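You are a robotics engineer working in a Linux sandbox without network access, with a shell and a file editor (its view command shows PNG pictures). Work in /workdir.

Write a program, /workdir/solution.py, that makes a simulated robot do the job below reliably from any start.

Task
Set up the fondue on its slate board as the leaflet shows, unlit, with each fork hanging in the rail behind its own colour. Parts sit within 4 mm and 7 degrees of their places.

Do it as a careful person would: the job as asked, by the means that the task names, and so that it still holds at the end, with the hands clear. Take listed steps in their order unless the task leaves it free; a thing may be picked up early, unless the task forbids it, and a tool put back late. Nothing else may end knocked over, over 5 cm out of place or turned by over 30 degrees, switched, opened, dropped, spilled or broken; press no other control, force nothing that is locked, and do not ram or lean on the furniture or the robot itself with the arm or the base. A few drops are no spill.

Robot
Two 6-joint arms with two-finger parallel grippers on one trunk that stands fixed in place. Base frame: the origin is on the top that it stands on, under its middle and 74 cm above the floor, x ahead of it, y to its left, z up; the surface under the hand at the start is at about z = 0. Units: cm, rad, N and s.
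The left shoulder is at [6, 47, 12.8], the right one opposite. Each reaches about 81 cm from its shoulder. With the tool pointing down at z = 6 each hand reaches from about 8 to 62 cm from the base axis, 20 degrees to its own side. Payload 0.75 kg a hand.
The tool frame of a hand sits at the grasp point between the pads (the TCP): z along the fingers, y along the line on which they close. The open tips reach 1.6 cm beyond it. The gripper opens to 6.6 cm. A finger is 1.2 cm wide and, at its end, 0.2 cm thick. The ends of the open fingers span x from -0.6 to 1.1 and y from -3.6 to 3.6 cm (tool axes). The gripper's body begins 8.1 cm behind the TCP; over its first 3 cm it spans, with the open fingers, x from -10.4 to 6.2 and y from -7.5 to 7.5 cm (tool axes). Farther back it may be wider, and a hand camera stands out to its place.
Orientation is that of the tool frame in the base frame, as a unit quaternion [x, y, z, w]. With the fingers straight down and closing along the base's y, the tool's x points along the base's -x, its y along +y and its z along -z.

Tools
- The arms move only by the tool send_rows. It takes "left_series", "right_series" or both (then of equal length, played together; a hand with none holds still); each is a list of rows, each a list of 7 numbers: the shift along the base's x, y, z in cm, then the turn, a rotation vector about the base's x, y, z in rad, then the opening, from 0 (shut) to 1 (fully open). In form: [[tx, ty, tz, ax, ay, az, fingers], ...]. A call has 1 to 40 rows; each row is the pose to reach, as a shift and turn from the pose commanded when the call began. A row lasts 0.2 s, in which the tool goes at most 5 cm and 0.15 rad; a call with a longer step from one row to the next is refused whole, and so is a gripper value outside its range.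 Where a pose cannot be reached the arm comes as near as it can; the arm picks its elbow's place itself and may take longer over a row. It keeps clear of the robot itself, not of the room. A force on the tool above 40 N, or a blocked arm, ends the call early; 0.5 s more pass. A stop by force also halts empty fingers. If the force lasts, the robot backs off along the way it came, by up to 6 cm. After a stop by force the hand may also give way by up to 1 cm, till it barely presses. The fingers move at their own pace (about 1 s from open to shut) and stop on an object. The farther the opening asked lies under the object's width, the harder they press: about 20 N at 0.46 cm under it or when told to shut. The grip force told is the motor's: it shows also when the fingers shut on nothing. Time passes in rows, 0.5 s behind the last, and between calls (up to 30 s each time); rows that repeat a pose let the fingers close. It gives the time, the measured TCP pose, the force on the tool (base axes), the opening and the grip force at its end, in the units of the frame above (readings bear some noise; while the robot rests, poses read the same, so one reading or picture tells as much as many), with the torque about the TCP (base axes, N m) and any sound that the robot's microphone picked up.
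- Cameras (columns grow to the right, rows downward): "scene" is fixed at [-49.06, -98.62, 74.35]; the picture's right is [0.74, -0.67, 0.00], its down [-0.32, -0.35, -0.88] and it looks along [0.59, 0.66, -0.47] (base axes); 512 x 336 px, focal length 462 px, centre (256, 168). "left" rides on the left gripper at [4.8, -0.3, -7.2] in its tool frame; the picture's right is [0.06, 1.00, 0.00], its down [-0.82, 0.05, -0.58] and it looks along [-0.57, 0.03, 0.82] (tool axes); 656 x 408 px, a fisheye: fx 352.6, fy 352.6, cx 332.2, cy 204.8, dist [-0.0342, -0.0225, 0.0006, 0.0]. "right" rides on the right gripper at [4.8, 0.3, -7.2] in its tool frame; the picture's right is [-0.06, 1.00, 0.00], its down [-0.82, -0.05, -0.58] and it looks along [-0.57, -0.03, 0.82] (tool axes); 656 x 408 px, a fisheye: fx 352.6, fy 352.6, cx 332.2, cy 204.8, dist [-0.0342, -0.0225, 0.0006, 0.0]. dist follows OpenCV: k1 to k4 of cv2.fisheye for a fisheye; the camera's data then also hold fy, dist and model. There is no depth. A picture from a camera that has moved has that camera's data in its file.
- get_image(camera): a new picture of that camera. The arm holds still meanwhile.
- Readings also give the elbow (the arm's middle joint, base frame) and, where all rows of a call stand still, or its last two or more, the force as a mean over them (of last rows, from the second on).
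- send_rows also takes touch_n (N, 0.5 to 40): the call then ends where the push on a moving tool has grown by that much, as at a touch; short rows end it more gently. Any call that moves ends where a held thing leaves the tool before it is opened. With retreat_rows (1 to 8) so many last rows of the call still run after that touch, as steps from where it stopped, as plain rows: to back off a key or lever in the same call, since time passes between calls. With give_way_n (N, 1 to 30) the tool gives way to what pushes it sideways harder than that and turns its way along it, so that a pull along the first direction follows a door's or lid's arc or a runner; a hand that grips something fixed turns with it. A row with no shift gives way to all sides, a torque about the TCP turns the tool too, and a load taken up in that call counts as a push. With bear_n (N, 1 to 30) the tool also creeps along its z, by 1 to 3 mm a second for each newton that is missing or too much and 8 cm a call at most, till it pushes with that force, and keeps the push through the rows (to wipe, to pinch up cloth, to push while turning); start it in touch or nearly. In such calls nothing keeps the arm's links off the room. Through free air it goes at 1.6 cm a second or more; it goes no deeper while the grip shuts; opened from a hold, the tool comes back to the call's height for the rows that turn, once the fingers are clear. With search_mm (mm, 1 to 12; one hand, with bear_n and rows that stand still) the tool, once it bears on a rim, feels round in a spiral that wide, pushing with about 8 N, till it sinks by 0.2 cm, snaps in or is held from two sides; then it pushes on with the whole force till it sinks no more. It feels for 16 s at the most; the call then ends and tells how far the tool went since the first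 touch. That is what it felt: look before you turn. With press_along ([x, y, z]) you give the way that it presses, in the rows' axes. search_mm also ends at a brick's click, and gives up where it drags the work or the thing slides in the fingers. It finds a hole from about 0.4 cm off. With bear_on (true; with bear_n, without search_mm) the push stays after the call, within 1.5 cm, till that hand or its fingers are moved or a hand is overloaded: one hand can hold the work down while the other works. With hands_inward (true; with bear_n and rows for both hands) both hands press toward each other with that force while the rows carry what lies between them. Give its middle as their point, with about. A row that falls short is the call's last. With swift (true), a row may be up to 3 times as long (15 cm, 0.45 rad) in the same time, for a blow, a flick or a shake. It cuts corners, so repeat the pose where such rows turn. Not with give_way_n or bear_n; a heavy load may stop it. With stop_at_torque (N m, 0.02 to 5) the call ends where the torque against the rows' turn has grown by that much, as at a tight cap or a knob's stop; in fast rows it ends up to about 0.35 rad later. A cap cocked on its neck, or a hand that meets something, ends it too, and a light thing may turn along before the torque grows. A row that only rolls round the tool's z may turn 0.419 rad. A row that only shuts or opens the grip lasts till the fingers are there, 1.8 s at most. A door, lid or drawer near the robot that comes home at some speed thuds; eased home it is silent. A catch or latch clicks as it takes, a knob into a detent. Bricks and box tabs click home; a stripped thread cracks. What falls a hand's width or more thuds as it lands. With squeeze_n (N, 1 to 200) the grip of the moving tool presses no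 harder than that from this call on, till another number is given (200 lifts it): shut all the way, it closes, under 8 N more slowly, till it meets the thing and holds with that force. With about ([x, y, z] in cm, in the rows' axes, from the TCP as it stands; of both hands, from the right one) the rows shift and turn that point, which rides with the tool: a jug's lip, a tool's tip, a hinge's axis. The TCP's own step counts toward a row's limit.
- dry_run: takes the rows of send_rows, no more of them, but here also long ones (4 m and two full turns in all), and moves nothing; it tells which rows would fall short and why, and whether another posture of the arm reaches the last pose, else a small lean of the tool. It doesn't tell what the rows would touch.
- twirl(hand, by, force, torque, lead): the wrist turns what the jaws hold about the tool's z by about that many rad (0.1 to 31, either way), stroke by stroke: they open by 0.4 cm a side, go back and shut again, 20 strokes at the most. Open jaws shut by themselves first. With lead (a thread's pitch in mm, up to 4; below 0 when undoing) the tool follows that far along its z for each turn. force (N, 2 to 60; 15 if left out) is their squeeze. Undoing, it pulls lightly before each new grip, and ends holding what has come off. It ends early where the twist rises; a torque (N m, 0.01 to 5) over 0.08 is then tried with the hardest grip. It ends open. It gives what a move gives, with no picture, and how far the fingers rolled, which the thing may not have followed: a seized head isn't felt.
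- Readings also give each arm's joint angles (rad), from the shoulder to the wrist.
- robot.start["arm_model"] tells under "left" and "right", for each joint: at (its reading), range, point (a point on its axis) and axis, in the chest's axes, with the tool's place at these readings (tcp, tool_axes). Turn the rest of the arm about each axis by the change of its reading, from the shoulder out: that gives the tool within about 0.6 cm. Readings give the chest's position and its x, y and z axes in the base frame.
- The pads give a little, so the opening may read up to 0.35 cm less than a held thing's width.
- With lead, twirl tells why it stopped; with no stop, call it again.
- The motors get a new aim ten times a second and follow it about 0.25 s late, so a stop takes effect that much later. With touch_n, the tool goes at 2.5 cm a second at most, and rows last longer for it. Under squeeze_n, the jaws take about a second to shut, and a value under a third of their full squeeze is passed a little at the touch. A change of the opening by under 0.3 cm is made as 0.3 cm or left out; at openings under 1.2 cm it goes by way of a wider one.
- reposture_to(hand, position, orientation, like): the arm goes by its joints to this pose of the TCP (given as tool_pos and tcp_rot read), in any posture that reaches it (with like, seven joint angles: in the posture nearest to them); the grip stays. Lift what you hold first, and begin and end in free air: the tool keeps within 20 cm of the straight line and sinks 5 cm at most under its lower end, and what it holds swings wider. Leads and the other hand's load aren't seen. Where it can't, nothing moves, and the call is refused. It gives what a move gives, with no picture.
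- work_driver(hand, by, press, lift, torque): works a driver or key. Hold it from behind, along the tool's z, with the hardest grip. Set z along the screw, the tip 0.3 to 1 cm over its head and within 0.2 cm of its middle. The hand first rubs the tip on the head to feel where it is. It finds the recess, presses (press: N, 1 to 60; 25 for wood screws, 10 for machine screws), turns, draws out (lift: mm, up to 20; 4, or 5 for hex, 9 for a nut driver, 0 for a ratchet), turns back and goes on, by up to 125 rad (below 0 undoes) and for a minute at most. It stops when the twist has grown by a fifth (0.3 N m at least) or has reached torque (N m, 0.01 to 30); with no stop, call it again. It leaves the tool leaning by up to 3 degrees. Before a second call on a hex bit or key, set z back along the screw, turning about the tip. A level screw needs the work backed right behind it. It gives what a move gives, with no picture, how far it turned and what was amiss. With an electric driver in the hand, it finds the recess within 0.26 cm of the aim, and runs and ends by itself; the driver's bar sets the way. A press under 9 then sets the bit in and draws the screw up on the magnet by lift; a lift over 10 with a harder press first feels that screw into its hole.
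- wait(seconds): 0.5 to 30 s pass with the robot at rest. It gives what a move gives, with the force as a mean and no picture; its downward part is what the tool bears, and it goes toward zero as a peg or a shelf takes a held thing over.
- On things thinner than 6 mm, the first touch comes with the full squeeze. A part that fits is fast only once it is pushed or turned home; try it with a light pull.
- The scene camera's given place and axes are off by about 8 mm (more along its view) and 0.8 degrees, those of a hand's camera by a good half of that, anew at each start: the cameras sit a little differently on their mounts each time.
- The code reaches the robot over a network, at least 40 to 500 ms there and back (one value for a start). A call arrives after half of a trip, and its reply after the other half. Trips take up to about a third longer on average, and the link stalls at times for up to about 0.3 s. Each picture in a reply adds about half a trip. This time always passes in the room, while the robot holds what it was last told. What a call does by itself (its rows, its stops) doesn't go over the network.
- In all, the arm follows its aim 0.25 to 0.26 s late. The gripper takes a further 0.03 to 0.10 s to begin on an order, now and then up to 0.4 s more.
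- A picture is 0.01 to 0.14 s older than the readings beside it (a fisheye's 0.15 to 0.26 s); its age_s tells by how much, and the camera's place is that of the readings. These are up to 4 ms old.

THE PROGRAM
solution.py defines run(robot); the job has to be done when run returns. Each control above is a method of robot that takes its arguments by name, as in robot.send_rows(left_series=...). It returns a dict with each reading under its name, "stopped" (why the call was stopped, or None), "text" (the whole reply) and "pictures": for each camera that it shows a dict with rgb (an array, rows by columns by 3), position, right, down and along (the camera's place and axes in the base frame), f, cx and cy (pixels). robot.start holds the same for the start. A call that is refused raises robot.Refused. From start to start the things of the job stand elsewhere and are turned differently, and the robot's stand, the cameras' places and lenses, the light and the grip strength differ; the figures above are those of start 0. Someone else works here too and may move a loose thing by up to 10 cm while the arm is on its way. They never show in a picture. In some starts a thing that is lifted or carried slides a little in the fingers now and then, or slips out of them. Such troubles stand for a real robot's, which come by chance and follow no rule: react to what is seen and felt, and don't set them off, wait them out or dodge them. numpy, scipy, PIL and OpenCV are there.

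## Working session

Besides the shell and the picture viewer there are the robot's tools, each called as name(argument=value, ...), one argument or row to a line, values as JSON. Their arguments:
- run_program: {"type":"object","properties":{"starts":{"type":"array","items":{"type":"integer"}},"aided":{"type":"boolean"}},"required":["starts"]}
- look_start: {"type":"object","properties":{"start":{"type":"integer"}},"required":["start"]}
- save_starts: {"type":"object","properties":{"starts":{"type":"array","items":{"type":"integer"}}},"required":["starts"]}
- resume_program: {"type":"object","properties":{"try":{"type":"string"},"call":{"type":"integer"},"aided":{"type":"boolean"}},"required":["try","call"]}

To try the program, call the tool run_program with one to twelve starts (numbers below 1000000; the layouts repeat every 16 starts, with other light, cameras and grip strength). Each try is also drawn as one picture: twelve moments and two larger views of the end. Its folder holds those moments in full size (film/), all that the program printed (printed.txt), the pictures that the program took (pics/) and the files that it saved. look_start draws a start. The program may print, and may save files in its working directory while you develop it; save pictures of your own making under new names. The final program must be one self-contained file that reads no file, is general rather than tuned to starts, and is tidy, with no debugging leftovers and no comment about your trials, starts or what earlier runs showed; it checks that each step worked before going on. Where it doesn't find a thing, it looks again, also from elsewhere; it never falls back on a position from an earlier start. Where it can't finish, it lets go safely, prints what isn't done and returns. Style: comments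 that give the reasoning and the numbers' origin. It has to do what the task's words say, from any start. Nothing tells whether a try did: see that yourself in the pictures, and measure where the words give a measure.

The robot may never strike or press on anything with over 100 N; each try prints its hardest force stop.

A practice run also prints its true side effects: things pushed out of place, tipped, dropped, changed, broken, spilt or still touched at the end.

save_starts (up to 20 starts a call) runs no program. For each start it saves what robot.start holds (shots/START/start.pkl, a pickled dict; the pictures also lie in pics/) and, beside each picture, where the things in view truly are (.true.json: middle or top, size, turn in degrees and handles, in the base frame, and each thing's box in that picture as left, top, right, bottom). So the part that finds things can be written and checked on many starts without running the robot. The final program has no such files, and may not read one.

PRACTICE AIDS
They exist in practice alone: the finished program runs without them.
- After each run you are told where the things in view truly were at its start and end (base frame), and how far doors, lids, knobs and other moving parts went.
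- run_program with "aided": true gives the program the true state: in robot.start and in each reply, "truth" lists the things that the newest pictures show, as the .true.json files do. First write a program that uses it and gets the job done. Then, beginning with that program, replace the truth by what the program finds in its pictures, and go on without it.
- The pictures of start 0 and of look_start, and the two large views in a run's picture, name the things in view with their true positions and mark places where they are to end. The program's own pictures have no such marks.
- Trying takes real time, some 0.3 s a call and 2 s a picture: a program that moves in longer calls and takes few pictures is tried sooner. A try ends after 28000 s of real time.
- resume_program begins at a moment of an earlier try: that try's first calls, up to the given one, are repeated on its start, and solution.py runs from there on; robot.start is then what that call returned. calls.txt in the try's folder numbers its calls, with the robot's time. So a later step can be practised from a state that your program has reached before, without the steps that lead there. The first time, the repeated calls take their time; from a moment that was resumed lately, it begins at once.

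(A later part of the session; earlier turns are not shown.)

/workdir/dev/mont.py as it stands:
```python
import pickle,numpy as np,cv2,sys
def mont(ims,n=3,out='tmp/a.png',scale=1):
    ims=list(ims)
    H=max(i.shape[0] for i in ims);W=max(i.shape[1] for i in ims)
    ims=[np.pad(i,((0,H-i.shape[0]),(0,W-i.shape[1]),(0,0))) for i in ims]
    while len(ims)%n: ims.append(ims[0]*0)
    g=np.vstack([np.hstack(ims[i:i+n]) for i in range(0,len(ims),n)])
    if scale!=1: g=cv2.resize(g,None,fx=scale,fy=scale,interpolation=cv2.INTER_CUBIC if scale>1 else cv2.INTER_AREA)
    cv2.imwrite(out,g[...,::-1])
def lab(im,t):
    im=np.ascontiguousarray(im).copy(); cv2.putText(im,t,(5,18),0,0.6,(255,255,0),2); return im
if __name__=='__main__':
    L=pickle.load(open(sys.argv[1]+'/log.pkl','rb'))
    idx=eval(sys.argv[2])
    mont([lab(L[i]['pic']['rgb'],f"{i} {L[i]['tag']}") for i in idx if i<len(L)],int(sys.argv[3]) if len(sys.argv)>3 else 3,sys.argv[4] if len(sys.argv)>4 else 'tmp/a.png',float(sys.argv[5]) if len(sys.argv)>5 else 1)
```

```bash
cd /workdir && cat src/40_arm.py src/50_bench.py
```

```text
# ---------------------------------------------------------------------------------------------
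# An arm: its calibration, its bulk, and how it is moved
# ---------------------------------------------------------------------------------------------

FULL_OPENING = 6.6
ROW_SHIFT, ROW_TURN = 4.0, 0.13  # per row; send_rows allows 5 cm and 0.15 rad
BLOCKED_LAG = 1.9                # twice as much as friction holds a sinking hand back
ROWS_PER_CALL = 20               # keeps a call's whole turn under half a circle

# The hand as balls in the tool's frame (a finger's y counts from its gripping face), from the
# task's figures and side views of the gripper: slide, camera, motor, bracket and wrist.
FINGER_BALLS = np.array([(0.1, 0.2, 1.3, 0.27), (0.7, 0.2, 1.3, 0.27), (0.0, 0.4, 0.5, 0.5), (0.75, 0.4, 0.5, 0.5),
                         (-0.1, 0.7, -0.8, 0.8), (0.8, 0.7, -0.8, 0.8), (0.3, 1.1, -2.6, 1.5), (0.3, 2.2, -5.2, 2.5)])
PALM_BALLS = np.array([(0.3, -5.2, -8.8, 2.7), (0.3, -1.8, -8.8, 2.7), (0.3, 1.8, -8.8, 2.7), (0.3, 5.2, -8.8, 2.7),
                       (5.0, 0, -7.9, 1.7), (-1.5, 0, -12, 3.6), (1.0, 0, -16, 3.8), (0, 0, -20, 3.8),
                       (-5.5, 0, -12.5, 2.5), (-8.6, 0, -11.5, 3.0)])
FOREARM_BALLS = 5


def hand_balls(opening):
    finger = FINGER_BALLS + (0, opening / 2, 0, 0)
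    return np.vstack([finger, finger * (1, -1, 1, 1), PALM_BALLS])


class Arm:
    # What is calibrated, with its expected size: six joint zeros (the wrist's make up the "2 to 6
    # degrees"), the shoulder's place, and the camera's turn and shift on its mount.
    ERROR_SIZES = np.array([0.025, 0.01, 0.01, 0.07, 0.05, 0.05, 0.7, 0.7, 0.2] + [0.006] * 3 + [0.6] * 3)

    def __init__(self, robot, side):
        start = robot.start
        self.robot, self.side, self.other = robot, side, None
        shoulder = np.add(start["arm_model"][side]["point"][1], start["chest position"])
        self.as_read = Chain(shoulder, 1 if side == "right" else -1, np.zeros(6))
        self.load, self.hold = None, None  # the thing in the hand, and its pose in the tool's frame
        self.read(start)
        self.command, self.grip = self.reading, 1.0
        picture, camera = start["pictures"][side], np.eye(4)
        camera[:3] = np.stack([picture[key] for key in ("right", "down", "along", "position")], 1)
        self.given_mount = to_pose(to_step(inv(self.reading) @ camera))
        self.set_errors(np.zeros(15))
        self.parked = self.as_read.joints(shift(*shoulder + (20, 0, 17)) @ aimed(0.0, 0.0))  # high, at its own side

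    def set_errors(self, errors):
        self.errors = errors
        self.chain = Chain(self.as_read.shoulder + errors[6:9], self.as_read.sense, errors[:6])
        self.mount = self.given_mount @ to_pose(errors[9:])

    def read(self, reply):
        self.reading = shift(*reply[self.side + "_tool_pos"])
        self.reading[:3, :3] = Rotation.from_quat(reply[self.side + "_tcp_rot"]).as_matrix()
        self.q = self.as_read.joints(self.reading)  # finer than the joints' own 1.5 mrad steps
        self.opening = reply[self.side + "_grip_width"]
        if self.load:
            self.load.pose = self.tool @ self.hold

    @property
    def tool(self):
        """Where the tool truly is."""
        return self.chain.tool(self.q)

    @property
    def aim(self):
        """Where it would be if the joints had no friction."""
        return self.chain.tool(self.as_read.joints(self.command))

    @property
    def lag(self):
        """How far the tool stands above its aim. Friction makes up to 1 cm of it, the rest is a push."""
        return self.reading[2, 3] - self.command[2, 3]

    def camera(self, q):
        return self.chain.tool(q) @ self.mount

    def bearing(self, place):
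        return np.arctan2(place[1] - self.chain.shoulder[1], place[0] - self.chain.shoulder[0])

    def balls(self, q, opening=None, loaded=True):
        """The bulk of forearm, hand and load."""
        _, wrist, tool = self.chain.frames(q)
        sets = [carry(wrist, np.array([(0, 0, -6.0 * (i + 1), 3.6) for i in range(FOREARM_BALLS)])),
                carry(tool, hand_balls(self.opening if opening is None else opening))]
        if loaded and self.load:
            sets.append(carry(tool @ self.hold, self.load.balls))
        return np.concatenate(sets, -2)

    def upper_balls(self, q):
        return carry(self.chain.frames(q)[0], np.array([(-2, 0, -d, 4.5) for d in (6, 13, 20, 27)]))

    def send(self, commands):
        """Play commanded poses, one a row."""
        for i in range(0, len(commands), ROWS_PER_CALL):
            batch = np.array(commands[i:i + ROWS_PER_CALL])
            rows = np.c_[batch[:, :3, 3] - self.command[:3, 3], to_step(batch @ inv(self.command))[:, :3],
                         np.full(len(batch), self.grip)]
            try:
                reply = self.robot.send_rows(**{self.side + "_series": rows.tolist()})
            except self.robot.Refused as refusal:
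                raise Trouble(f"a move was refused: {refusal}")
            self.read(reply)
            self.other.read(reply)
            self.command = batch[-1]
            lag = to_step(inv(self.reading) @ self.command)
            # Friction and load explain up to 3 cm and 0.1 rad. Beyond that, or after a stop, the
            # robot has set its command back to about where the tool is.
            if (reply["stopped"] or "short" in reply["text"]
                    or np.linalg.norm(lag[3:]) > 3.5 or np.linalg.norm(lag[:3]) > 0.15):
                self.command = self.reading
                raise Trouble(f"the {self.side} arm was stopped")
            if self.load and self.opening < self.held_width - min(0.45, 0.6 * self.load.width):
                raise Trouble(f"the {self.load.name} has slipped")

    def follow(self, path, pace=1.0, rest=1):
        """Go along a finely spaced path of joint readings, easing in and out."""
        poses = np.concatenate([self.command[None], self.as_read.tool(path)])
        steps = to_step(inv(poses[:-1]) @ poses[1:])
        cost = np.maximum(np.linalg.norm(steps[:, 3:], axis=1) / ROW_SHIFT, np.linalg.norm(steps[:, :3], axis=1) / ROW_TURN)
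        done = np.r_[0, np.cumsum(cost + 1e-9)] / pace
        count = int(np.ceil(done[-1]))
        speeds = np.r_[0.35, 0.7, np.ones(count - 2), 0.7, 0.35] if count > 1 else np.ones(1)
        where = np.interp(np.cumsum(speeds) / speeds.sum() * done[-1], done, np.arange(len(done)))
        index = np.minimum(where.astype(int), len(steps) - 1)
        rows = list(poses[index] @ to_pose(steps[index] * (where - index)[:, None]))
        self.send(rows + rows[-1:] * rest)

    def straight(self, start, end):
        """Joint readings along the straight way between two true poses."""
        step = to_step(inv(start) @ end)
        count = 2 + int(max(np.linalg.norm(step[3:]), np.linalg.norm(step[:3]) * 20))
        return self.chain.joints(start @ to_pose(np.linspace(0, 1, count)[:, None] * step))

    def steer(self, aim, pace=0.4, rest=0):
        """Set a new aim, going there on a straight line."""
        path = self.straight(self.aim, aim)
        if joint_room(path[-1]) < min(-0.12, joint_room(path[0])) or np.abs(np.diff(path, axis=0)).max() > 1:
            raise Trouble(f"the {self.side} arm is at the end of its reach")
        self.follow(path, pace, rest)

    def nudge(self, offset, pace=0.4, rest=0):
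        self.steer(shift(*offset) @ self.aim, pace, rest)

    def miss(self, goal, frame):
        """The turn and shift (world axes) that would bring a frame riding on the tool to its goal."""
        now = self.tool @ frame
        return to_step(goal @ inv(now))[:3], goal[:3, 3] - now[:3, 3]

    def correct(self, frame, twist, offset):
        """Add a turn about that frame's origin and a shift to the aim."""
        pivot = (self.aim @ frame)[:3, 3]
        self.steer(to_pose([*twist, *pivot + offset]) @ shift(*-pivot) @ self.aim)

    def settle(self, goal, frame=np.eye(4), across=0.06, height=0.2, angle=0.015, tries=12):
        """Bring a frame on the tool to its goal. The joints stick up to 1 cm short of their aim, so
        what is missing is added to the aim until the readings agree. Returns whether they do."""
        for _ in range(tries):
            twist, offset = self.miss(goal, frame)
            turned, level = np.linalg.norm(twist) < angle, abs(offset[2]) < height
            if turned and level and np.linalg.norm(offset[:2]) < across:
                return True
            if self.lag > BLOCKED_LAG and offset[2] < 0:
                break
            self.correct(frame, twist * (0.0 if turned else 0.7), offset * (0.85, 0.85, 0.3 if level else 0.85))
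        return False

    def glide(self, start, goal, steps, frame=np.eye(4)):
        """Go along a line in steps, each of which also makes up for the error of the one before."""
        for waypoint in np.linspace(start, goal, steps + 1)[1:]:
            twist, offset = self.miss(waypoint, frame)
            if self.lag > BLOCKED_LAG and offset[2] < 0:
                raise Trouble(f"the {self.side} hand has come down on something")
            self.correct(frame, 0.6 * twist, offset)

    def set_opening(self, width):
        """The fingers need about a second for their whole way, and may begin 0.5 s late."""
        self.grip = float(np.clip(width / FULL_OPENING, 0, 1))
        self.send([self.command] * (2 + int(abs(width - self.opening) * 0.7)))

    def picture(self):
        return View(self.robot.get_image(camera=self.side)["pictures"][self.side], self)


# ---------------------------------------------------------------------------------------------
# The bench: what stands where, and how a hand gets about without touching it
# ---------------------------------------------------------------------------------------------

TABLE = Solid((-200, -200, -9), (200, 200, 0))
ROBOT_SOLIDS = [tube(4.8, 0, 90),  # the trunk, and each arm's foot plate and column
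                *(tube(radius, 0, top, x=6, y=y) for radius, top in ((10.8, 1.2), (6.5, 9)) for y in (47, -47))]
TRAVEL_MARGIN = 3.0  # on the move the tool trails and sags by up to 2 cm
DETOURS = ((0, 0), (5, 0), (10, 0), (16, 4), (3, 10), (12, 12), (22, 12))  # up, and back toward the shoulder


class Bench:
    def __init__(self, robot):
        self.arms = left, right = Arm(robot, "left"), Arm(robot, "right")
        left.other, right.other = right, left
        self.board = Thing("board", board_shape, BOARD_SOLIDS)
        self.rest = Thing("fork rest", rest_shape, level=0.5, period=PI, patches=("wood", grid(span(8.4, 4.2), (-2, 2), [0.6])),
                          solids=[Solid((-12.2, -6.2, 0), (12.2, 6.2, 0.6)),
                                  *(Solid((-12.2, y - 0.5, 0), (12.2, y + 0.5, 1.3)) for y in (-5.2, 5.2))])
        self.leaflet = Thing("leaflet", leaflet_shape, [Solid((-21, -1, -15), (21, 30, 0), pose=LEAFLET_FACE)], level=0.5,
                             patches=("steel", apply(LEAFLET_FACE, grid((-18, -3, 2, 18), (3, 7), [0]))))
        self.leaflet.headings = span(0.7, 0.02) - PI / 2  # it faces the reader
        self.parts = the_parts()
        self.things = [self.board, self.rest, self.leaflet, *self.parts]
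        # Until the table has been surveyed: the rail's height everywhere, and a leaflet anywhere beyond x = 42.
        self.unexplored = [Solid((-9, -99, 0), (99, 99, RAIL_TOP)),
                           Solid((0, -99, 0), (40, 99, 30), pose=shift(x=42) @ turn("y", PI / 6))]

    def solids(self, without=()):
        things = [t for t in self.things if t.pose is not None and t not in without]
        return [TABLE, *ROBOT_SOLIDS, *self.unexplored] + [solid.at(t.pose) for t in things for solid in t.solids]

    def exposed(self, thing, pose):
        """A thing's shape less the samples that other things hide, found by probing along the sight lines."""
        solids = [solid.at(t.pose) for t in self.things for solid in t.solids
                  if t is not thing and t.pose is not None and np.linalg.norm((t.pose - pose)[:2, 3]) < 25]
        ranges = np.geomspace(0.5, 14, 24)[:, None]

        def shape(eye):
            outline = thing.shape(eye)
            places = apply(pose, outline[:, :3])
            rays = np.c_[unit(point(pose, eye) - places), np.full(len(places), 0.05)]
            return outline[gap(np.pad(places, ((0, 0), (0, 1)))[:, None] + rays[:, None] * ranges, solids) > 0]
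        return shape

    def clearance(self, arm, q):
        """The free space round an arm and its load, for each of a stack of postures."""
        balls, upper = arm.balls(q), arm.upper_balls(q)
        other = np.vstack([arm.other.balls(arm.other.q), arm.other.upper_balls(arm.other.q)])
        return np.minimum.reduce([gap(balls, self.solids([arm.load])),
                                  gap_between(np.concatenate([balls, upper], -2), other),
                                  gap_between(balls[..., FOREARM_BALLS:, :], upper)])

    def backed_off(self, arm, q, up, back):
        tool = arm.chain.tool(q)
        bearing = arm.bearing(point(tool, (0, 0, -HAND)))
        there = shift(-back * np.cos(bearing), -back * np.sin(bearing), up) @ tool
        return np.clip(arm.chain.joints(there), JOINT_LOW, JOINT_HIGH)

    def path_through(self, arm, stops):
        """Joint readings through the stops, about 1.5 cm apart."""
        legs = [np.linspace(a, b, 2 + int(effort(a, b) / 1.5))[1:] for a, b in zip(stops, stops[1:])]
        path = np.vstack([stops[0], *legs])
        if arm.load and arm.load.keep_level:
            tools = arm.chain.tool(path)
            wanted = np.einsum("nij,nj->ni", tools[:, :3, :3], unit(np.linspace(*tools[[0, -1], 2, :3], len(path))))
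            wrists = tools @ shift(z=-HAND)
            for _ in range(2):
                righting = Rotation.from_rotvec(np.cross(wanted, UP))
                wrists[:, :3, :3], wanted = righting.as_matrix() @ wrists[:, :3, :3], righting.apply(wanted)
            level = arm.chain.joints(wrists @ shift(z=HAND))
            path = np.clip(path + wrap(level - path), np.minimum(JOINT_LOW, path), np.maximum(JOINT_HIGH, path))
        return path

    def route(self, arm, goal):
        """The shortest way, straight or by backed-off postures, that keeps the margin.
        Near its ends a way only has to gain room steadily."""
        ends = [[self.backed_off(arm, q, *detour) for detour in DETOURS] for q in (arm.q, goal)]
        ways = [(arm.q, a, b, goal) for a, b in itertools.product(*ends)]
        ways += [(arm.q, a, arm.parked, b, goal) for a, b in itertools.product(ends[0][::2], ends[1][::2])]
        best, best_lack = None, TRAVEL_MARGIN / 2
        for stops in sorted(ways, key=lambda s: sum(map(effort, s, s[1:]))):
            path = self.path_through(arm, stops)
            room = self.clearance(arm, path)
            gone = np.r_[0, np.cumsum(effort(path[:-1], path[1:]))]
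            need = np.minimum(np.minimum(room[0] + 0.15 * gone, room[-1] + 0.15 * (gone[-1] - gone)), TRAVEL_MARGIN)
            lack = ((need - room) * TRAVEL_MARGIN / np.maximum(need, 1.0)).max()
            if lack < 0.4:
                return path
            if lack < best_lack:
                best, best_lack = path, lack
        return best

    def travel(self, arm, goal):
        path = self.route(arm, goal)
        if path is None:
            raise Trouble(f"the {arm.side} arm finds no free way")
        arm.follow(path, pace=0.7 if arm.load else 1.0)

    def park(self, arm):
        if effort(arm.q, arm.parked) > 8:
            self.travel(arm, arm.parked)

    def viewpoints(self, arm, target, distances, elevations, offs, rolls=(0.0,), margin=TRAVEL_MARGIN):
        """Free postures from which the camera looks at a point. The offs are the angles between
        the sight line and the tool's z: the picture spans 0.03 to 1.2 rad, and from 0.45 rad on
        the fingers hide its sides."""
        azimuth, distance, elevation, off, roll = grid(np.arange(-PI, PI, PI / 12), distances, elevations, offs, rolls).T
        q = arm.chain.joints(shift(*target) @ aimed(azimuth, PI / 2 - elevation) @ turn("z", roll)
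                             @ shift(z=-distance) @ turn("y", off) @ shift(*-arm.mount[:3, 3]))
        q = q[joint_room(q) > 0]
        return q[self.clearance(arm, q) > margin]
```

```bash
cd /workdir && cat src/60_calibration.py src/65_eyes.py src/70_planning.py
```

```text
# ---------------------------------------------------------------------------------------------
# Calibration on the board
# ---------------------------------------------------------------------------------------------

BOARD_VIEWS = 7  # for each arm; with them its 15 errors are known well enough for about 2 mm


def weighted(fit):
    """A matrix that turns a fitted pose's error into standard deviations. No fit counts as better
    than 0.1 degrees and 0.3 mm, which is as well as the arm's model holds."""
    covariance = inv(fit.information + 1e-3 * np.eye(6)) + np.diag([0.0017] * 3 + [0.03] * 3) ** 2
    return np.linalg.cholesky(inv(covariance)).T


class Calibration:
    """Finds the arms' errors and the board's place that best explain all sightings of the board.
    The fingers' place in the pictures ties each camera to its tool."""

    def __init__(self, bench):
        self.bench = bench
        self.sightings = {arm: [] for arm in bench.arms}
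        self.views = {arm: [] for arm in bench.arms}
        self.fingers = {}

    def add(self, view, doubt):
        """Look for the board within that angle of where it should appear."""
        turns = grid(span(doubt, 0.011), span(doubt, 0.011), span(doubt, 0.04))
        poses = view.pose @ to_pose(np.c_[turns, 0 * turns]) @ inv(view.pose) @ self.bench.board.pose
        fit = Fit(board_shape, best_of(board_shape, poses, [view]), [view], (0.1, 0.1, 0.1, 3, 3, 3))
        if fit.count < 100 or fit.match < 0.6:
            return False
        self.sightings[view.arm].append((view.q, inv(fit.pose) @ view.pose, weighted(fit)))
        self.views[view.arm].append(view)
        return True

    def add_fingers(self, arm):
        rgb = np.mean([view.rgb for view in self.views[arm]], 0)
        view = self.views[arm][-1].of_tool(rgb)
        shape = fingers_shape(view.opening)
        guess = best_of(shape, shift(*grid(span(1.2, 0.1), span(1.2, 0.1), span(1.2, 0.3)).T), [view])
        self.fingers[arm] = inv(view.pose) @ Fit(shape, guess, [view], (1e-4,) * 3 + (0.5,) * 3).pose

    def misfit(self, values):
        board = shift(*values[:2]) @ turn("z", values[2])
        self.bench.board.pose, rows = board, []
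        for arm, errors in zip(self.bench.arms, values[3:].reshape(2, -1)):
            arm.set_errors(errors)
            rows.append(errors / Arm.ERROR_SIZES)
            if self.sightings[arm]:
                q, camera_on_board, weights = (np.array(column) for column in zip(*self.sightings[arm]))
                rows.append(np.einsum("nij,nj->ni", weights, to_step(camera_on_board @ inv(arm.camera(q)) @ board)).ravel())
            if arm in self.fingers:
                rows.append((arm.mount @ self.fingers[arm])[:3, 3] / 0.02)
        return np.concatenate(rows)

    def solve(self):
        """Returns the root mean square of what stays unexplained, in standard deviations."""
        board = self.bench.board.pose
        values = np.concatenate([board[:2, 3], [heading(board)], *(arm.errors for arm in self.bench.arms)])
        result = least_squares(self.misfit, values, x_scale=np.r_[1, 1, 0.05, Arm.ERROR_SIZES, Arm.ERROR_SIZES], ftol=1e-4)
        result = least_squares(self.misfit, result.x, x_scale="jac", loss="soft_l1", f_scale=2.0, ftol=1e-4)
        return np.sqrt(np.mean(self.misfit(result.x) ** 2))

    def tour(self, arm):
        """Look at the board from postures that differ from each other as much as possible."""
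        bench, visited = self.bench, [arm.q]
        for _ in range(2 * BOARD_VIEWS):
            known = len(self.sightings[arm])
            if known > BOARD_VIEWS:
                self.add_fingers(arm)
                return self.solve()
            q = bench.viewpoints(arm, point(bench.board.pose, (0, 2, 5)), (25, 32), np.radians([35, 50, 65, 80]),
                                 (0.35, 0.65), (-0.7, 0.0, 0.7), margin=6.0 if known < 3 else 4.0)
            q = q[point(inv(bench.board.pose) @ arm.camera(q), (0, 0, 0))[:, 1] < 16]  # not from far behind the rail
            if not len(q):
                break
            apart = np.linalg.norm((q[:, None] - np.array(visited)) * (1.5, 2, 1.5, 1, 1.5, 0.5), axis=-1).min(1)
            visited.append(q[np.argmax(apart)])
            bench.travel(arm, visited[-1])
            if self.add(arm.picture(), 0.16 if known < 3 else 0.05):
                self.solve()
        raise Trouble(f"the {arm.side} camera did not see the board often enough")


# ---------------------------------------------------------------------------------------------
# Finding things
# ---------------------------------------------------------------------------------------------

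# High views for the left arm (the right one mirrors them): the TCP's x, y, z and the tool's azimuth.
# The camera looks outward from under the hand, so together they cover the table from the shoulders on.
BOARD_LOOKOUTS = ((30, 10, 30, -0.2), (36, 26, 32, -0.9), (20, 10, 32, 0.0), (34, 40, 33, 0.0))
TABLE_LOOKOUTS = ((17, 13, 31, -1.2), (12, 31, 31, -1.3), (29, 29, 34, -0.7), (36, 44, 34, -0.3), (19, 37, 31, -0.6), (21, 48, 31, 0.1))


class Eyes:
    def __init__(self, bench):
        self.bench = bench

    def look_out(self, arm, lookout):
        x, y, z, azimuth = np.multiply(lookout, (1, -arm.chain.sense, 1, -arm.chain.sense))
        self.bench.park(arm.other)
        arm.grip = 1.0
        self.bench.travel(arm, np.clip(arm.chain.joints(shift(x, y, z) @ aimed(azimuth, 0.0)), JOINT_LOW, JOINT_HIGH))
        return arm.picture()

    def find_board(self):
        """The rail's row of colours is unlike anything else on the table."""
        for lookout, arm in itertools.product(BOARD_LOOKOUTS, self.bench.arms):
            view = self.look_out(arm, lookout)
            for guess in spot(rail_shape, np.eye(4), RAIL_TOP, np.arange(0, 2 * PI, 0.05), flat_slopes([view], RAIL_TOP)):
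                fit = Fit(rail_shape, guess, [view], (0.1, 0.1, 0.1, 3, 3, 3))
                if fit.count > 110 and fit.match > 0.7:
                    self.bench.board.pose = shift(*point(fit.pose, (0, 0, 6))[:2]) @ turn("z", heading(fit.pose))
                    return view
        raise Trouble("the board is nowhere in sight")

    def calibrate(self):
        calibration = Calibration(self.bench)
        view = self.find_board()
        if calibration.add(view, 0.16):
            calibration.solve()
        for arm in (view.arm, view.arm.other):
            self.bench.park(arm.other)
            unexplained = calibration.tour(arm)
        if unexplained > 2.5:
            raise Trouble("the pictures of the board do not agree")

    def paint_share(self, thing, pose, views):
        """The share of a thing's patches that are nearer in tint to its own paint than to any other."""
        if not thing.patches:
            return 1.0
        paint, places = thing.patches
        found = [view.colours(apply(pose, places)[None]) for view in views]
        tints = tint(np.vstack([colours[seen] for colours, seen in found]))
        if not len(tints):
            return 0.0
        # Gloss and shade change a paint's saturation more than its hue, so strong tints are levelled.
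        levelled = lambda t: t / (np.linalg.norm(t, axis=-1, keepdims=True) + 0.15)
        own = levelled(tint(PAINT[paint]))
        rivals = [r for r in levelled(tint(np.array(list(PAINT.values())))) if np.linalg.norm(r - own) > 0.28]
        apart = np.linalg.norm(levelled(tints)[:, None] - np.array([own, *rivals]), axis=-1)
        return np.mean(apart.argmin(1) == 0)

    def fit_near(self, thing, views, guess, reach, twist, rise=0.02, tip=0.005):
        """Fit a resting thing within that distance and turn of a guess; rise and tip are the doubts
        about its height and its lean. The fit's credit (0 to 1) says how sure it is."""
        shape, steps = self.bench.exposed(thing, guess), span(reach, max(0.1, reach / 10))
        stacks = [shift(*grid(steps, steps).T) @ swivelled(guess, a) for a in span(twist if thing.period else 0, 0.05)]
        start = np.concatenate(stacks)[np.argmax([scores(shape, poses, views) for poses in stacks])]
        fit = Fit(shape, start, views, (tip, tip, 0.1 if thing.period else 1e-4, 0.5, 0.5, rise))
        fit.credit = fit.match * min(self.paint_share(thing, fit.pose, views) / 0.6, 1) * min(fit.count / 40, 1)
        return fit

    def search(self, thing, views, flats):
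        """Look for a thing anywhere in these pictures, and note its pose if it is there."""
        thing.pose = None
        for lying in thing.lyings:
            level, fits = round(thing.level + lying[2, 3], 2), []
            if level not in flats:
                flats[level] = flat_slopes(views, level)
            for guess in spot(thing.shape, lying, level, thing.headings, flats[level], 8):
                edges = apply(guess, thing.shape(point(inv(guess), (0, 0, 500)))[:, :3])
                merit = [view.sees(edges).mean() / np.linalg.norm(view.eye - edges.mean(0)) for view in views]
                near = [views[i] for i in np.argsort(merit)[::-1][:2]]
                if len(fits) == 3 or self.paint_share(thing, guess, near) < 0.3:
                    continue
                if thing.period and thing.level > 5:  # legs and lugs lie below the level that was searched
                    turns = [swivelled(guess, a) for a in np.arange(0, thing.period, 0.06)]
                    guess = max(turns, key=lambda pose: scores(thing.shape, pose[None], near)[0])
                fits.append(self.fit_near(thing, near, guess, 5.0 if thing is self.bench.leaflet else 0.4, 0.05))
            best = max(fits, key=lambda fit: fit.credit, default=None)
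            if best and best.credit > thing.least_credit:
                thing.pose = best.pose
                return True
        return False

    def survey(self, things):
        """Look over the whole table for these things; for what is still missing, look again from elsewhere."""
        views = []
        for lookouts in (TABLE_LOOKOUTS, BOARD_LOOKOUTS):
            views += [self.look_out(arm, lookout) for arm in self.bench.arms for lookout in lookouts]
            flats = {}
            things = [thing for thing in things if not self.search(thing, views, flats)]
            if not things:
                break

    def confirm(self, part, view):
        """Measure a part from close by before it is gripped: someone may have moved it."""
        hanging = isinstance(part, Fork) and lean(part.pose) < 0.5
        fit = self.fit_near(part, [view], part.pose, 1.0, 0.1, rise=0.15, tip=0.03 if hanging else 0.005)
        if fit.credit < 0.5:
            self.search(part, [view], {})
            raise Trouble(f"the {part.name} is not where it was")
        part.pose = fit.pose

    def register(self, view):
        """Correct a picture's pose by the board in it, which takes out the calibration's last millimetre."""
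        board = self.bench.board
        fit = Fit(self.bench.exposed(board, board.pose), board.pose, [view], (0.003,) * 3 + (0.12,) * 3)
        if fit.count > 40 and fit.match > 0.45:
            view.place(board.pose @ inv(fit.pose) @ view.pose)
        view.board_fit = fit
        return view

    def look_at(self, arm, targets, distance, elevation, off, keep_clear=None, earlier=()):
        """Take a picture of some points (aiming at the first) with as nearly that distance, elevation
        and place in the picture as can be had, and from another side than the earlier pictures."""
        bench = self.bench
        arm.grip, arm.opening = 1.0, FULL_OPENING
        q = bench.viewpoints(arm, targets[0], distance * np.array([1, 1.25, 1.6, 2.0]), elevation + span(0.3, 0.3), (off, off + 0.25))
        if keep_clear is not None:
            q = q[gap_between(arm.balls(q), keep_clear) > TRAVEL_MARGIN]
        eyes = arm.camera(q)[:, :3, 3]
        sight = unit(eyes - targets[0])
        cost = (np.linalg.norm(eyes - targets[0], axis=1) / distance + abs(np.arcsin(sight[:, 2]) - elevation)
                + effort(q, arm.q) / 300)
        for view in earlier:
            cost += 2 * (unit(sight[:, :2]) @ unit((view.eye - targets[0])[:2])) ** 4
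        solids, other = bench.solids([arm.other.load]), arm.other.balls(arm.other.q, loaded=False)
        for target in targets:
            probes = np.pad(target + (eyes - target)[:, None] * np.linspace(0.1, 0.9, 16)[:, None], ((0, 0), (0, 0), (0, 1)))
            cost += 3 / len(targets) * (np.minimum(gap(probes, solids), gap_between(probes, other)) < 0.3)
        for i in np.argsort(cost)[:5]:
            path = bench.route(arm, q[i])
            if path is not None:
                arm.follow(path, rest=2)
                return self.register(arm.picture())
        return None

    def measure_hold(self, arm, views):
        """Find how the load sits in the hand. The pads fix it along their closing line (the tool's y),
        but it may have slid across that line or swung about it."""
        part = arm.load
        shape, pinch = self.bench.exposed(part, part.pose), arm.tool @ shift(*PINCH)
        fits = []
        for swing, slide in ((0.06, 0.2), (0.4, 1.0)):
            steps = grid(span(swing / 3, 0.03), span(swing, 0.02), [0], span(slide, 0.2), [0], span(slide / 2, 0.2))
            start = best_of(shape, pinch @ to_pose(steps) @ inv(pinch) @ part.pose, views)
            fits.append(Fit(shape, start, views, (0.05, 0.05, 0.03 if part.period else 1e-4, 0.3, 0.3, 0.3)))
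            if fits[-1].match > 0.65:
                break
        fit = max(fits, key=lambda f: f.match)
        if fit.match < 0.4:
            raise Trouble(f"the {part.name} is not seen in the hand")
        part.pose, arm.hold = fit.pose, inv(arm.tool) @ fit.pose
        return fit


# ---------------------------------------------------------------------------------------------
# Choosing the arm and the grip
# ---------------------------------------------------------------------------------------------

NEAR, FAR = 3.5, 7.5  # a hand stops this far short of its grip: tips just over the part, and all of it in view
HOVER = 3.5           # a load is carried this high over what it has to clear
Move = collections.namedtuple("Move", "cost arm grip goal")


def site_costs(bench, arm, part, pose, depth):
    """The cost of taking or leaving a part at a pose where it sits that deep, for each bearing (rows)
    and grip (columns). It grows as joints near their limits and as the hand nears other things."""
    tools = (pose @ turn("z", BEARINGS)[:, None] @ part.grips).reshape(-1, 4, 4)
    stops = [tools, tools @ shift(z=-NEAR), tools @ shift(z=-FAR), shift(z=(depth + HOVER) / 2) @ tools, shift(z=depth + HOVER) @ tools]
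    q = arm.chain.joints(np.stack(stops, 1))
    room = joint_room(q).min(1)
    usable = np.flatnonzero((room > 0) & (np.ptp(q, axis=1).max(1) < 1.5))
    costs = np.full(len(tools), np.inf)
    if len(usable):
        balls = arm.balls(q[usable], part.opening, loaded=False)
        slim = balls[0, 0, :, 3] < 1  # the fingers' ends, which have to go close to things
        others = bench.solids([part])
        tips = np.minimum(gap(balls[:, :, slim], others).min(1), gap(balls[:, :3, slim], [s.at(pose) for s in part.solids]).min(1))
        bulk = np.minimum(gap(balls[:, :, ~slim], others).min(1), 1.5 + gap(balls[:, :3, ~slim], [s.at(pose) for s in part.solids]).min(1))
        costs[usable] = np.where((tips > -0.25) & (bulk > 0.6), 0.25 / (room[usable] + 0.08) + 2 / np.clip(bulk, 0.6, 3) ** 2, np.inf)
    return costs.reshape(len(BEARINGS), -1) + part.grip_costs / 2


class Site:
    """A place where a part is or may be left."""

    def __init__(self, bench, part, pose, depth):
        self.part, self.pose, self.depth = part, pose, depth
        self.costs = {arm: site_costs(bench, arm, part, pose, depth) for arm in bench.arms}

    def move_to(self, there, turns, turned=0):
        """The cheapest move to another site. The part starts turned by so many of the BEARINGS,
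        and may end turned by any of turns."""
        part, best = self.part, Move(np.inf, None, None, None)
        for (arm, costs), k in itertools.product(self.costs.items(), turns):
            total = (np.roll(costs, -turned, 0) + np.roll(there.costs[arm], -k, 0))[::part.grip_step]
            b, g = np.unravel_index(total.argmin(), total.shape)
            if total[b, g] < best.cost:
                best = Move(total[b, g], arm, turn("z", BEARINGS[b * part.grip_step]) @ part.grips[g], there.pose @ turn("z", BEARINGS[k]))
        return best


def depth_at(bench, part, pose):
    """How far a part has to rise from there to come free."""
    x, y, z = point(inv(bench.board.pose), pose[:3, 3])
    sunk = z > RAIL_TOP - 1 if isinstance(part, Fork) else np.hypot(x, y - BURNER_Y) < 2
    return part.depth if sunk else 0.0


def stopovers(bench, part):
    """Where a part can be left for a change of grip or of hands: a fork in any free hole of the
    rail, anything else on a free spot of the table."""
    others = bench.solids([part])[1:]
    if isinstance(part, Fork):
        poses = [bench.board.pose @ shift(x, HOLE_Y, RAIL_TOP) for x in HOLE_X.values()]
        return [pose for pose in poses if gap(carry(pose, part.balls[-3:]), others) > 1]
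    places = grid(np.arange(14, 44, 3.0), span(30, 3.0))
    poses = shift(*places[np.argsort(np.hypot(*(places - (22, 0)).T))].T)
    spun = np.vstack(carry(turn("z", BEARINGS[::3]), part.balls))
    poses = np.concatenate([shift(*part.pose[:2, 3])[None], poses])
    return poses[gap(carry(poses, spun), others) > 1.5][:4]


def plan(bench, part, thorough=True):
    """The next move for a part: straight to its seat where one grip serves both ends, else to a stopover."""
    here = Site(bench, part, part.pose, depth_at(bench, part, part.pose))
    home = Site(bench, part, bench.board.pose @ part.seat, part.depth)
    alike = range(0, len(BEARINGS), max(1, round(part.period / BEARINGS[1])))
    best = here.move_to(home, alike)
    if best.cost > 6:
        for pose in stopovers(bench, part):
            between = Site(bench, part, pose, depth_at(bench, part, pose))
            for k in range(len(BEARINGS)):
                first = here.move_to(between, [k])
                cost = first.cost + between.move_to(home, alike, k).cost + 1
                if cost < best.cost:
                    best = first._replace(cost=cost)
    return best
```

```bash
cd /workdir && cat dev/build.sh dev/harness.py dev/collect.py dev/load.py dev/t_plan.py
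```

```text
#!/bin/bash
# usage: build.sh final | dev [extra files]
cd /workdir
if [ "$1" = final ]; then cat src/*.py > solution.py; else shift; cat src/*.py "$@" > solution.py; sed '/^#HOOKS/r dev/hooks.py' dev/harness.py >> solution.py; fi
python3 -m py_compile solution.py && wc -l solution.py

# ======================= development harness (never part of the final file) =======================
import pickle as _pickle, time as _time, traceback as _traceback
_LOG = dict(calls=[], views=[], notes=[])
_STATE = dict(truth=None, t=0.0, tag='')
def _strip(reply):
    r = dict(reply)
    r['pictures'] = {c: {k: v for k, v in p.items() if k != 'rgb'} for c, p in (reply.get('pictures') or {}).items()}
    return r
class _Recorder:
    def __init__(s, robot):
        s._r, s.start, s.Refused = robot, robot.start, robot.Refused
        _LOG['start'] = _strip(robot.start); _STATE['truth'] = robot.start.get('truth')
    def __getattr__(s, name):
        def call(**kw):
            try:
                reply = getattr(s._r, name)(**kw)
            except s.Refused as e:
                _LOG['calls'].append((name, kw, str(e))); raise
            _LOG['calls'].append((name, kw, _strip(reply)))
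            if reply.get('truth'): _STATE['truth'] = reply['truth']
            _STATE['t'] = reply.get('t', _STATE['t'])
            if name == 'send_rows' and (reply['stopped'] or 'short' in reply['text']): note('STOP', reply['stopped'], reply['text'][:300].replace('\n', ' | '))
            return reply
        return call
def note(*a):
    line = f"[{len(_LOG['calls'])} v{len(_LOG['views'])-1} {_STATE['t']:.0f}s] " + ' '.join(str(np.round(x, 3).tolist() if isinstance(x, (np.ndarray, float, np.floating)) else x) for x in a)
    _LOG['notes'].append(line)
    if _STATE.get('echo'): print(line)
_picture = Arm.picture
def _logged_picture(arm):
    v = _picture(arm); v.index = len(_LOG['views'])
    _LOG['views'].append(dict(call=len(_LOG['calls']), side=arm.side, tag=_STATE['tag'], q={a.side: a.q for a in (arm, arm.other)},
                              opening={a.side: a.opening for a in (arm, arm.other)}, errors={a.side: a.errors.copy() for a in (arm, arm.other)}))
    return v
Arm.picture = _logged_picture
_solve = Calibration.solve
def _logged_solve(self):
    r = _solve(self); b = self.bench.board.pose
    n = [len(s) for s in self.sightings.values()]
    if min(n) > BOARD_VIEWS and len(self.fingers) == 2 or r > 1.5:
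        note('calib', n, r, b[:2, 3], np.degrees(heading(b)), *[a.errors for a in self.bench.arms])
    _LOG['errors'] = {a.side: a.errors.copy() for a in self.bench.arms}; _LOG['board'] = b
    return r
Calibration.solve = _logged_solve
_add = Calibration.add
def _logged_add(self, view, doubt):
    r = _add(self, view, doubt)
    if not r: note('calib view rejected')
    return r
Calibration.add = _logged_add
#HOOKS
_run = run
def run(robot):
    t0 = _time.process_time()
    try:
        _run(_Recorder(robot))
    except Exception:
        note(_traceback.format_exc()); print(_traceback.format_exc()[-900:])
    finally:
        note('cpu', _time.process_time() - t0)
        if not _STATE.get('echo'):
            _pickle.dump(_LOG, open('log.pkl', 'wb')); open('notes.txt', 'w').write('\n'.join(_LOG['notes']) + '\n')
def run(robot):
    bench = Bench(robot); eyes = Eyes(bench); seen = {}
    def take():
        for t in _STATE['truth']: seen[t['name']] = t
    take()
    eyes.calibrate()
    _STATE['tag'] = 'survey'
    for arm in bench.arms[::-1]:
        for lookout in TABLE_LOOKOUTS:
            eyes.look_out(arm, lookout); take()
    def update():
        take()
        for p in bench.parts:
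            t = seen[p.name]; p.pose = shift(*t['centre'][:2]) @ turn('z', np.radians(t['yaw']))
        t = seen['leaflet']; bench.leaflet.pose = shift(*t['centre'][:2]) @ turn('z', np.radians(t['yaw'])) @ shift(y=-9.65)
    update(); bench.unexplored = []
    rng = np.random.default_rng(int(robot.start['left_tool_pos'][0] * 100))
    for p in bench.parts:
        _STATE['tag'] = p.name
        size = seen[p.name]['size']; d = 15 if size[1] < 7 else 20
        for el in (85, 55, 25):
            arm = bench.arms[int(p.pose[1, 3] < 0)]
            bench.park(arm.other)
            q = bench.viewpoints(arm, point(p.pose, (0, 0, size[2] / 2)), (d, d + 2), np.radians([el]), (0.4, 0.55) if el > 30 else (0.6, 0.8), margin=2.5)
            if not len(q): note('no view', p.name, el); continue
            try:
                bench.travel(arm, q[np.argsort(effort(q, arm.q))[rng.integers(0, max(1, len(q) // 2))]]); arm.picture(); update()
            except Trouble as e: note(e)
import sys,glob,pickle,time,json,os
exec(''.join(open(f).read() for f in sorted(glob.glob('/workdir/src/*.py'))))
sys.path.insert(0,'/workdir/dev')
from mont import mont,lab
np.set_printoptions(precision=2,suppress=True,linewidth=170)
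class _R: pass
def rd(d,i):
    fs=sorted([f for f in glob.glob(d+'/pics/*.png') if not os.path.basename(f).startswith('000_')],key=lambda f:int(os.path.basename(f).split('_')[0]))
    return cv2.imread(fs[i])[...,::-1].copy()
class Run:
    def __init__(s,d):
        s.d=d; s.L=pickle.load(open(d+'/log.pkl','rb')); r=_R(); r.start=s.L['start']; s.bench=Bench(r); s.V=s.L['views']
        for a in s.bench.arms: a.set_errors(s.L['errors'][a.side])
    def view(s,i):
        m=s.V[i]
        for a in s.bench.arms: a.q=m['q'][a.side]; a.opening=m['opening'][a.side]
        rep=s.L['calls'][m['call']-1][2]; p=dict(rep['pictures'][m['side']]); p['rgb']=rd(s.d,i)
        v=View(p,s.bench.arms[m['side']=='right']); v.truth=rep.get('truth') or []; v.tag=m['tag']; v.index=i
        return v
    def tagged(s,tag): return [s.view(i) for i,m in enumerate(s.V) if m['tag']==tag]
def tr(v,name):
    T=[t for t in v.truth if t['name']==name]
    return shift(*T[0]['centre'][:2])@turn('z',np.radians(T[0]['yaw'])) if T else None
def draw(v,items,k=2,crop=None):
    im=cv2.resize(v.rgb.clip(0,255).astype('u1'),None,fx=k,fy=k,interpolation=cv2.INTER_CUBIC); P=[]
    for shape,pose in items:
        o=shape(point(inv(pose),v.eye)); px,n,seen=v.trace(o,pose); P.append(px[seen])
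        for p,m,sn in zip(px,n,seen):
            a=(p+.5)*k-.5
            if np.abs(a).max()<5000:
                cv2.line(im,tuple(np.rint(a*16).astype(int)),tuple(np.rint((a+m*3)*16).astype(int)),(255,0,255) if sn else (255,160,0),1,cv2.LINE_AA,4)
    if crop:
        P=np.vstack(P[:1]); c=(P.max(0)+P.min(0))/2*k if len(P) else np.array([328,204])*k
        x=int(np.clip(c[0]-crop[0]/2,0,max(0,im.shape[1]-crop[0]))); y=int(np.clip(c[1]-crop[1]/2,0,max(0,im.shape[0]-crop[1]))); im=im[y:y+crop[1],x:x+crop[0]]
    return im
def plane(v,pose,xr,yr,res,g=1.0):
    xs=np.arange(*xr,res); ys=np.arange(*yr,res)[::-1]
    W=apply(pose,np.stack(np.broadcast_arrays(xs[None],ys[:,None],0.),-1)); px=v.pixels(W).astype('f4')
    im=cv2.remap(v.rgb,px[...,0],px[...,1],cv2.INTER_CUBIC).clip(0,255).astype('u1')
    for x in np.arange(np.ceil(xr[0]/g)*g,xr[1],g):
        for y in np.arange(np.ceil(yr[0]/g)*g,yr[1],g):
            cv2.circle(im,(int(round((x-xs[0])/res)),int(round((ys[0]-y)/res))),1,(255,0,255),-1)
        cv2.putText(im,f'{x:g}',(int((x-xs[0])/res)-4,im.shape[0]-3),0,.35,(255,255,0))
    for y in np.arange(np.ceil(yr[0]/g)*g,yr[1],g): cv2.putText(im,f'{y:g}',(0,int((ys[0]-y)/res)+4),0,.35,(255,255,0))
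    return im
def first_truth(R):
    T={}
    for c in R.L['calls']:
        if isinstance(c[2],dict):
            for t in c[2].get('truth') or []: T.setdefault(t['name'],shift(*t['centre'][:2])@turn('z',np.radians(t['yaw'])))
    off=R.L['board']@inv(T['fondue board'])
    return {k:off@p for k,p in T.items()}
exec(open('dev/load.py').read())
def layout(s,jit=None):
    r=_R(); r.start=pickle.load(open(f'shots/{s}/start.pkl','rb')); b=Bench(r); b.unexplored=[]
    T={'leaflet':shift(66,-30)@turn('z',-PI/2)}
    for c in('scene','left','right'):
        for t in json.load(open(f'shots/{s}/pics/000_{c}.true.json'))['things']: T[t['name']]=shift(*t['centre'][:2])@turn('z',np.radians(t['yaw']))
    T['board']=T['fondue board']
    if jit is not None:
        T['board']=shift(*jit.uniform(-2,2,2))@T['board']@turn('z',jit.uniform(-.08,.08))
        for n in('flame regulator','pot stand','fondue pot'): T[n]=T[n]@turn('z',jit.uniform(0,7))
    T['flame regulator']=T['flame regulator']@shift(x=-2.65); T['leaflet']=T['leaflet']@shift(y=-9.65)
    for c,x in zip(('yellow','blue','purple','red','white','green'),np.arange(-10.5,11,4.2)): T[c+' fork']=T['fork rest']@shift(x,.2,1.8)@turn('z',PI)@turn('x',PI/2)
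    for t in b.things: t.pose=T[t.name]
    for a in b.arms: a.q=a.parked
    return b
if __name__=='__main__':
  for s in eval(sys.argv[1]):
    b=layout(s); t0=time.time(); out=[]
    forks=sorted(b.parts[:6],key=lambda f:-np.linalg.norm((b.board.pose@f.seat)[:3,3]-b.arms[1].chain.shoulder))
    for p in forks+b.parts[6:]:
        txt=p.name.split()[0 if isinstance(p,Fork) else -1][:4]+':'
        for i in range(3):
            m=plan(b,p)
            if m.arm is None: txt+='NONE'; break
            p.pose=m.goal; loc=inv(b.board.pose)@m.goal
            txt+=f'{m.arm.side[0].upper()}{m.cost:.1f}t{180-np.degrees(lean(m.grip)):.0f}'
            e=inv(p.seat)@loc
            if np.linalg.norm(e[:3,3])<.1 and (not p.period or abs(wrap(heading(e),p.period))<.01): break
            txt+=f'>({loc[0,3]:.0f},{np.degrees(heading(loc)):.0f})'
        p.pose=b.board.pose@p.seat; out.append(txt)
    print(s,f'{time.time()-t0:.0f}s',*out)
```

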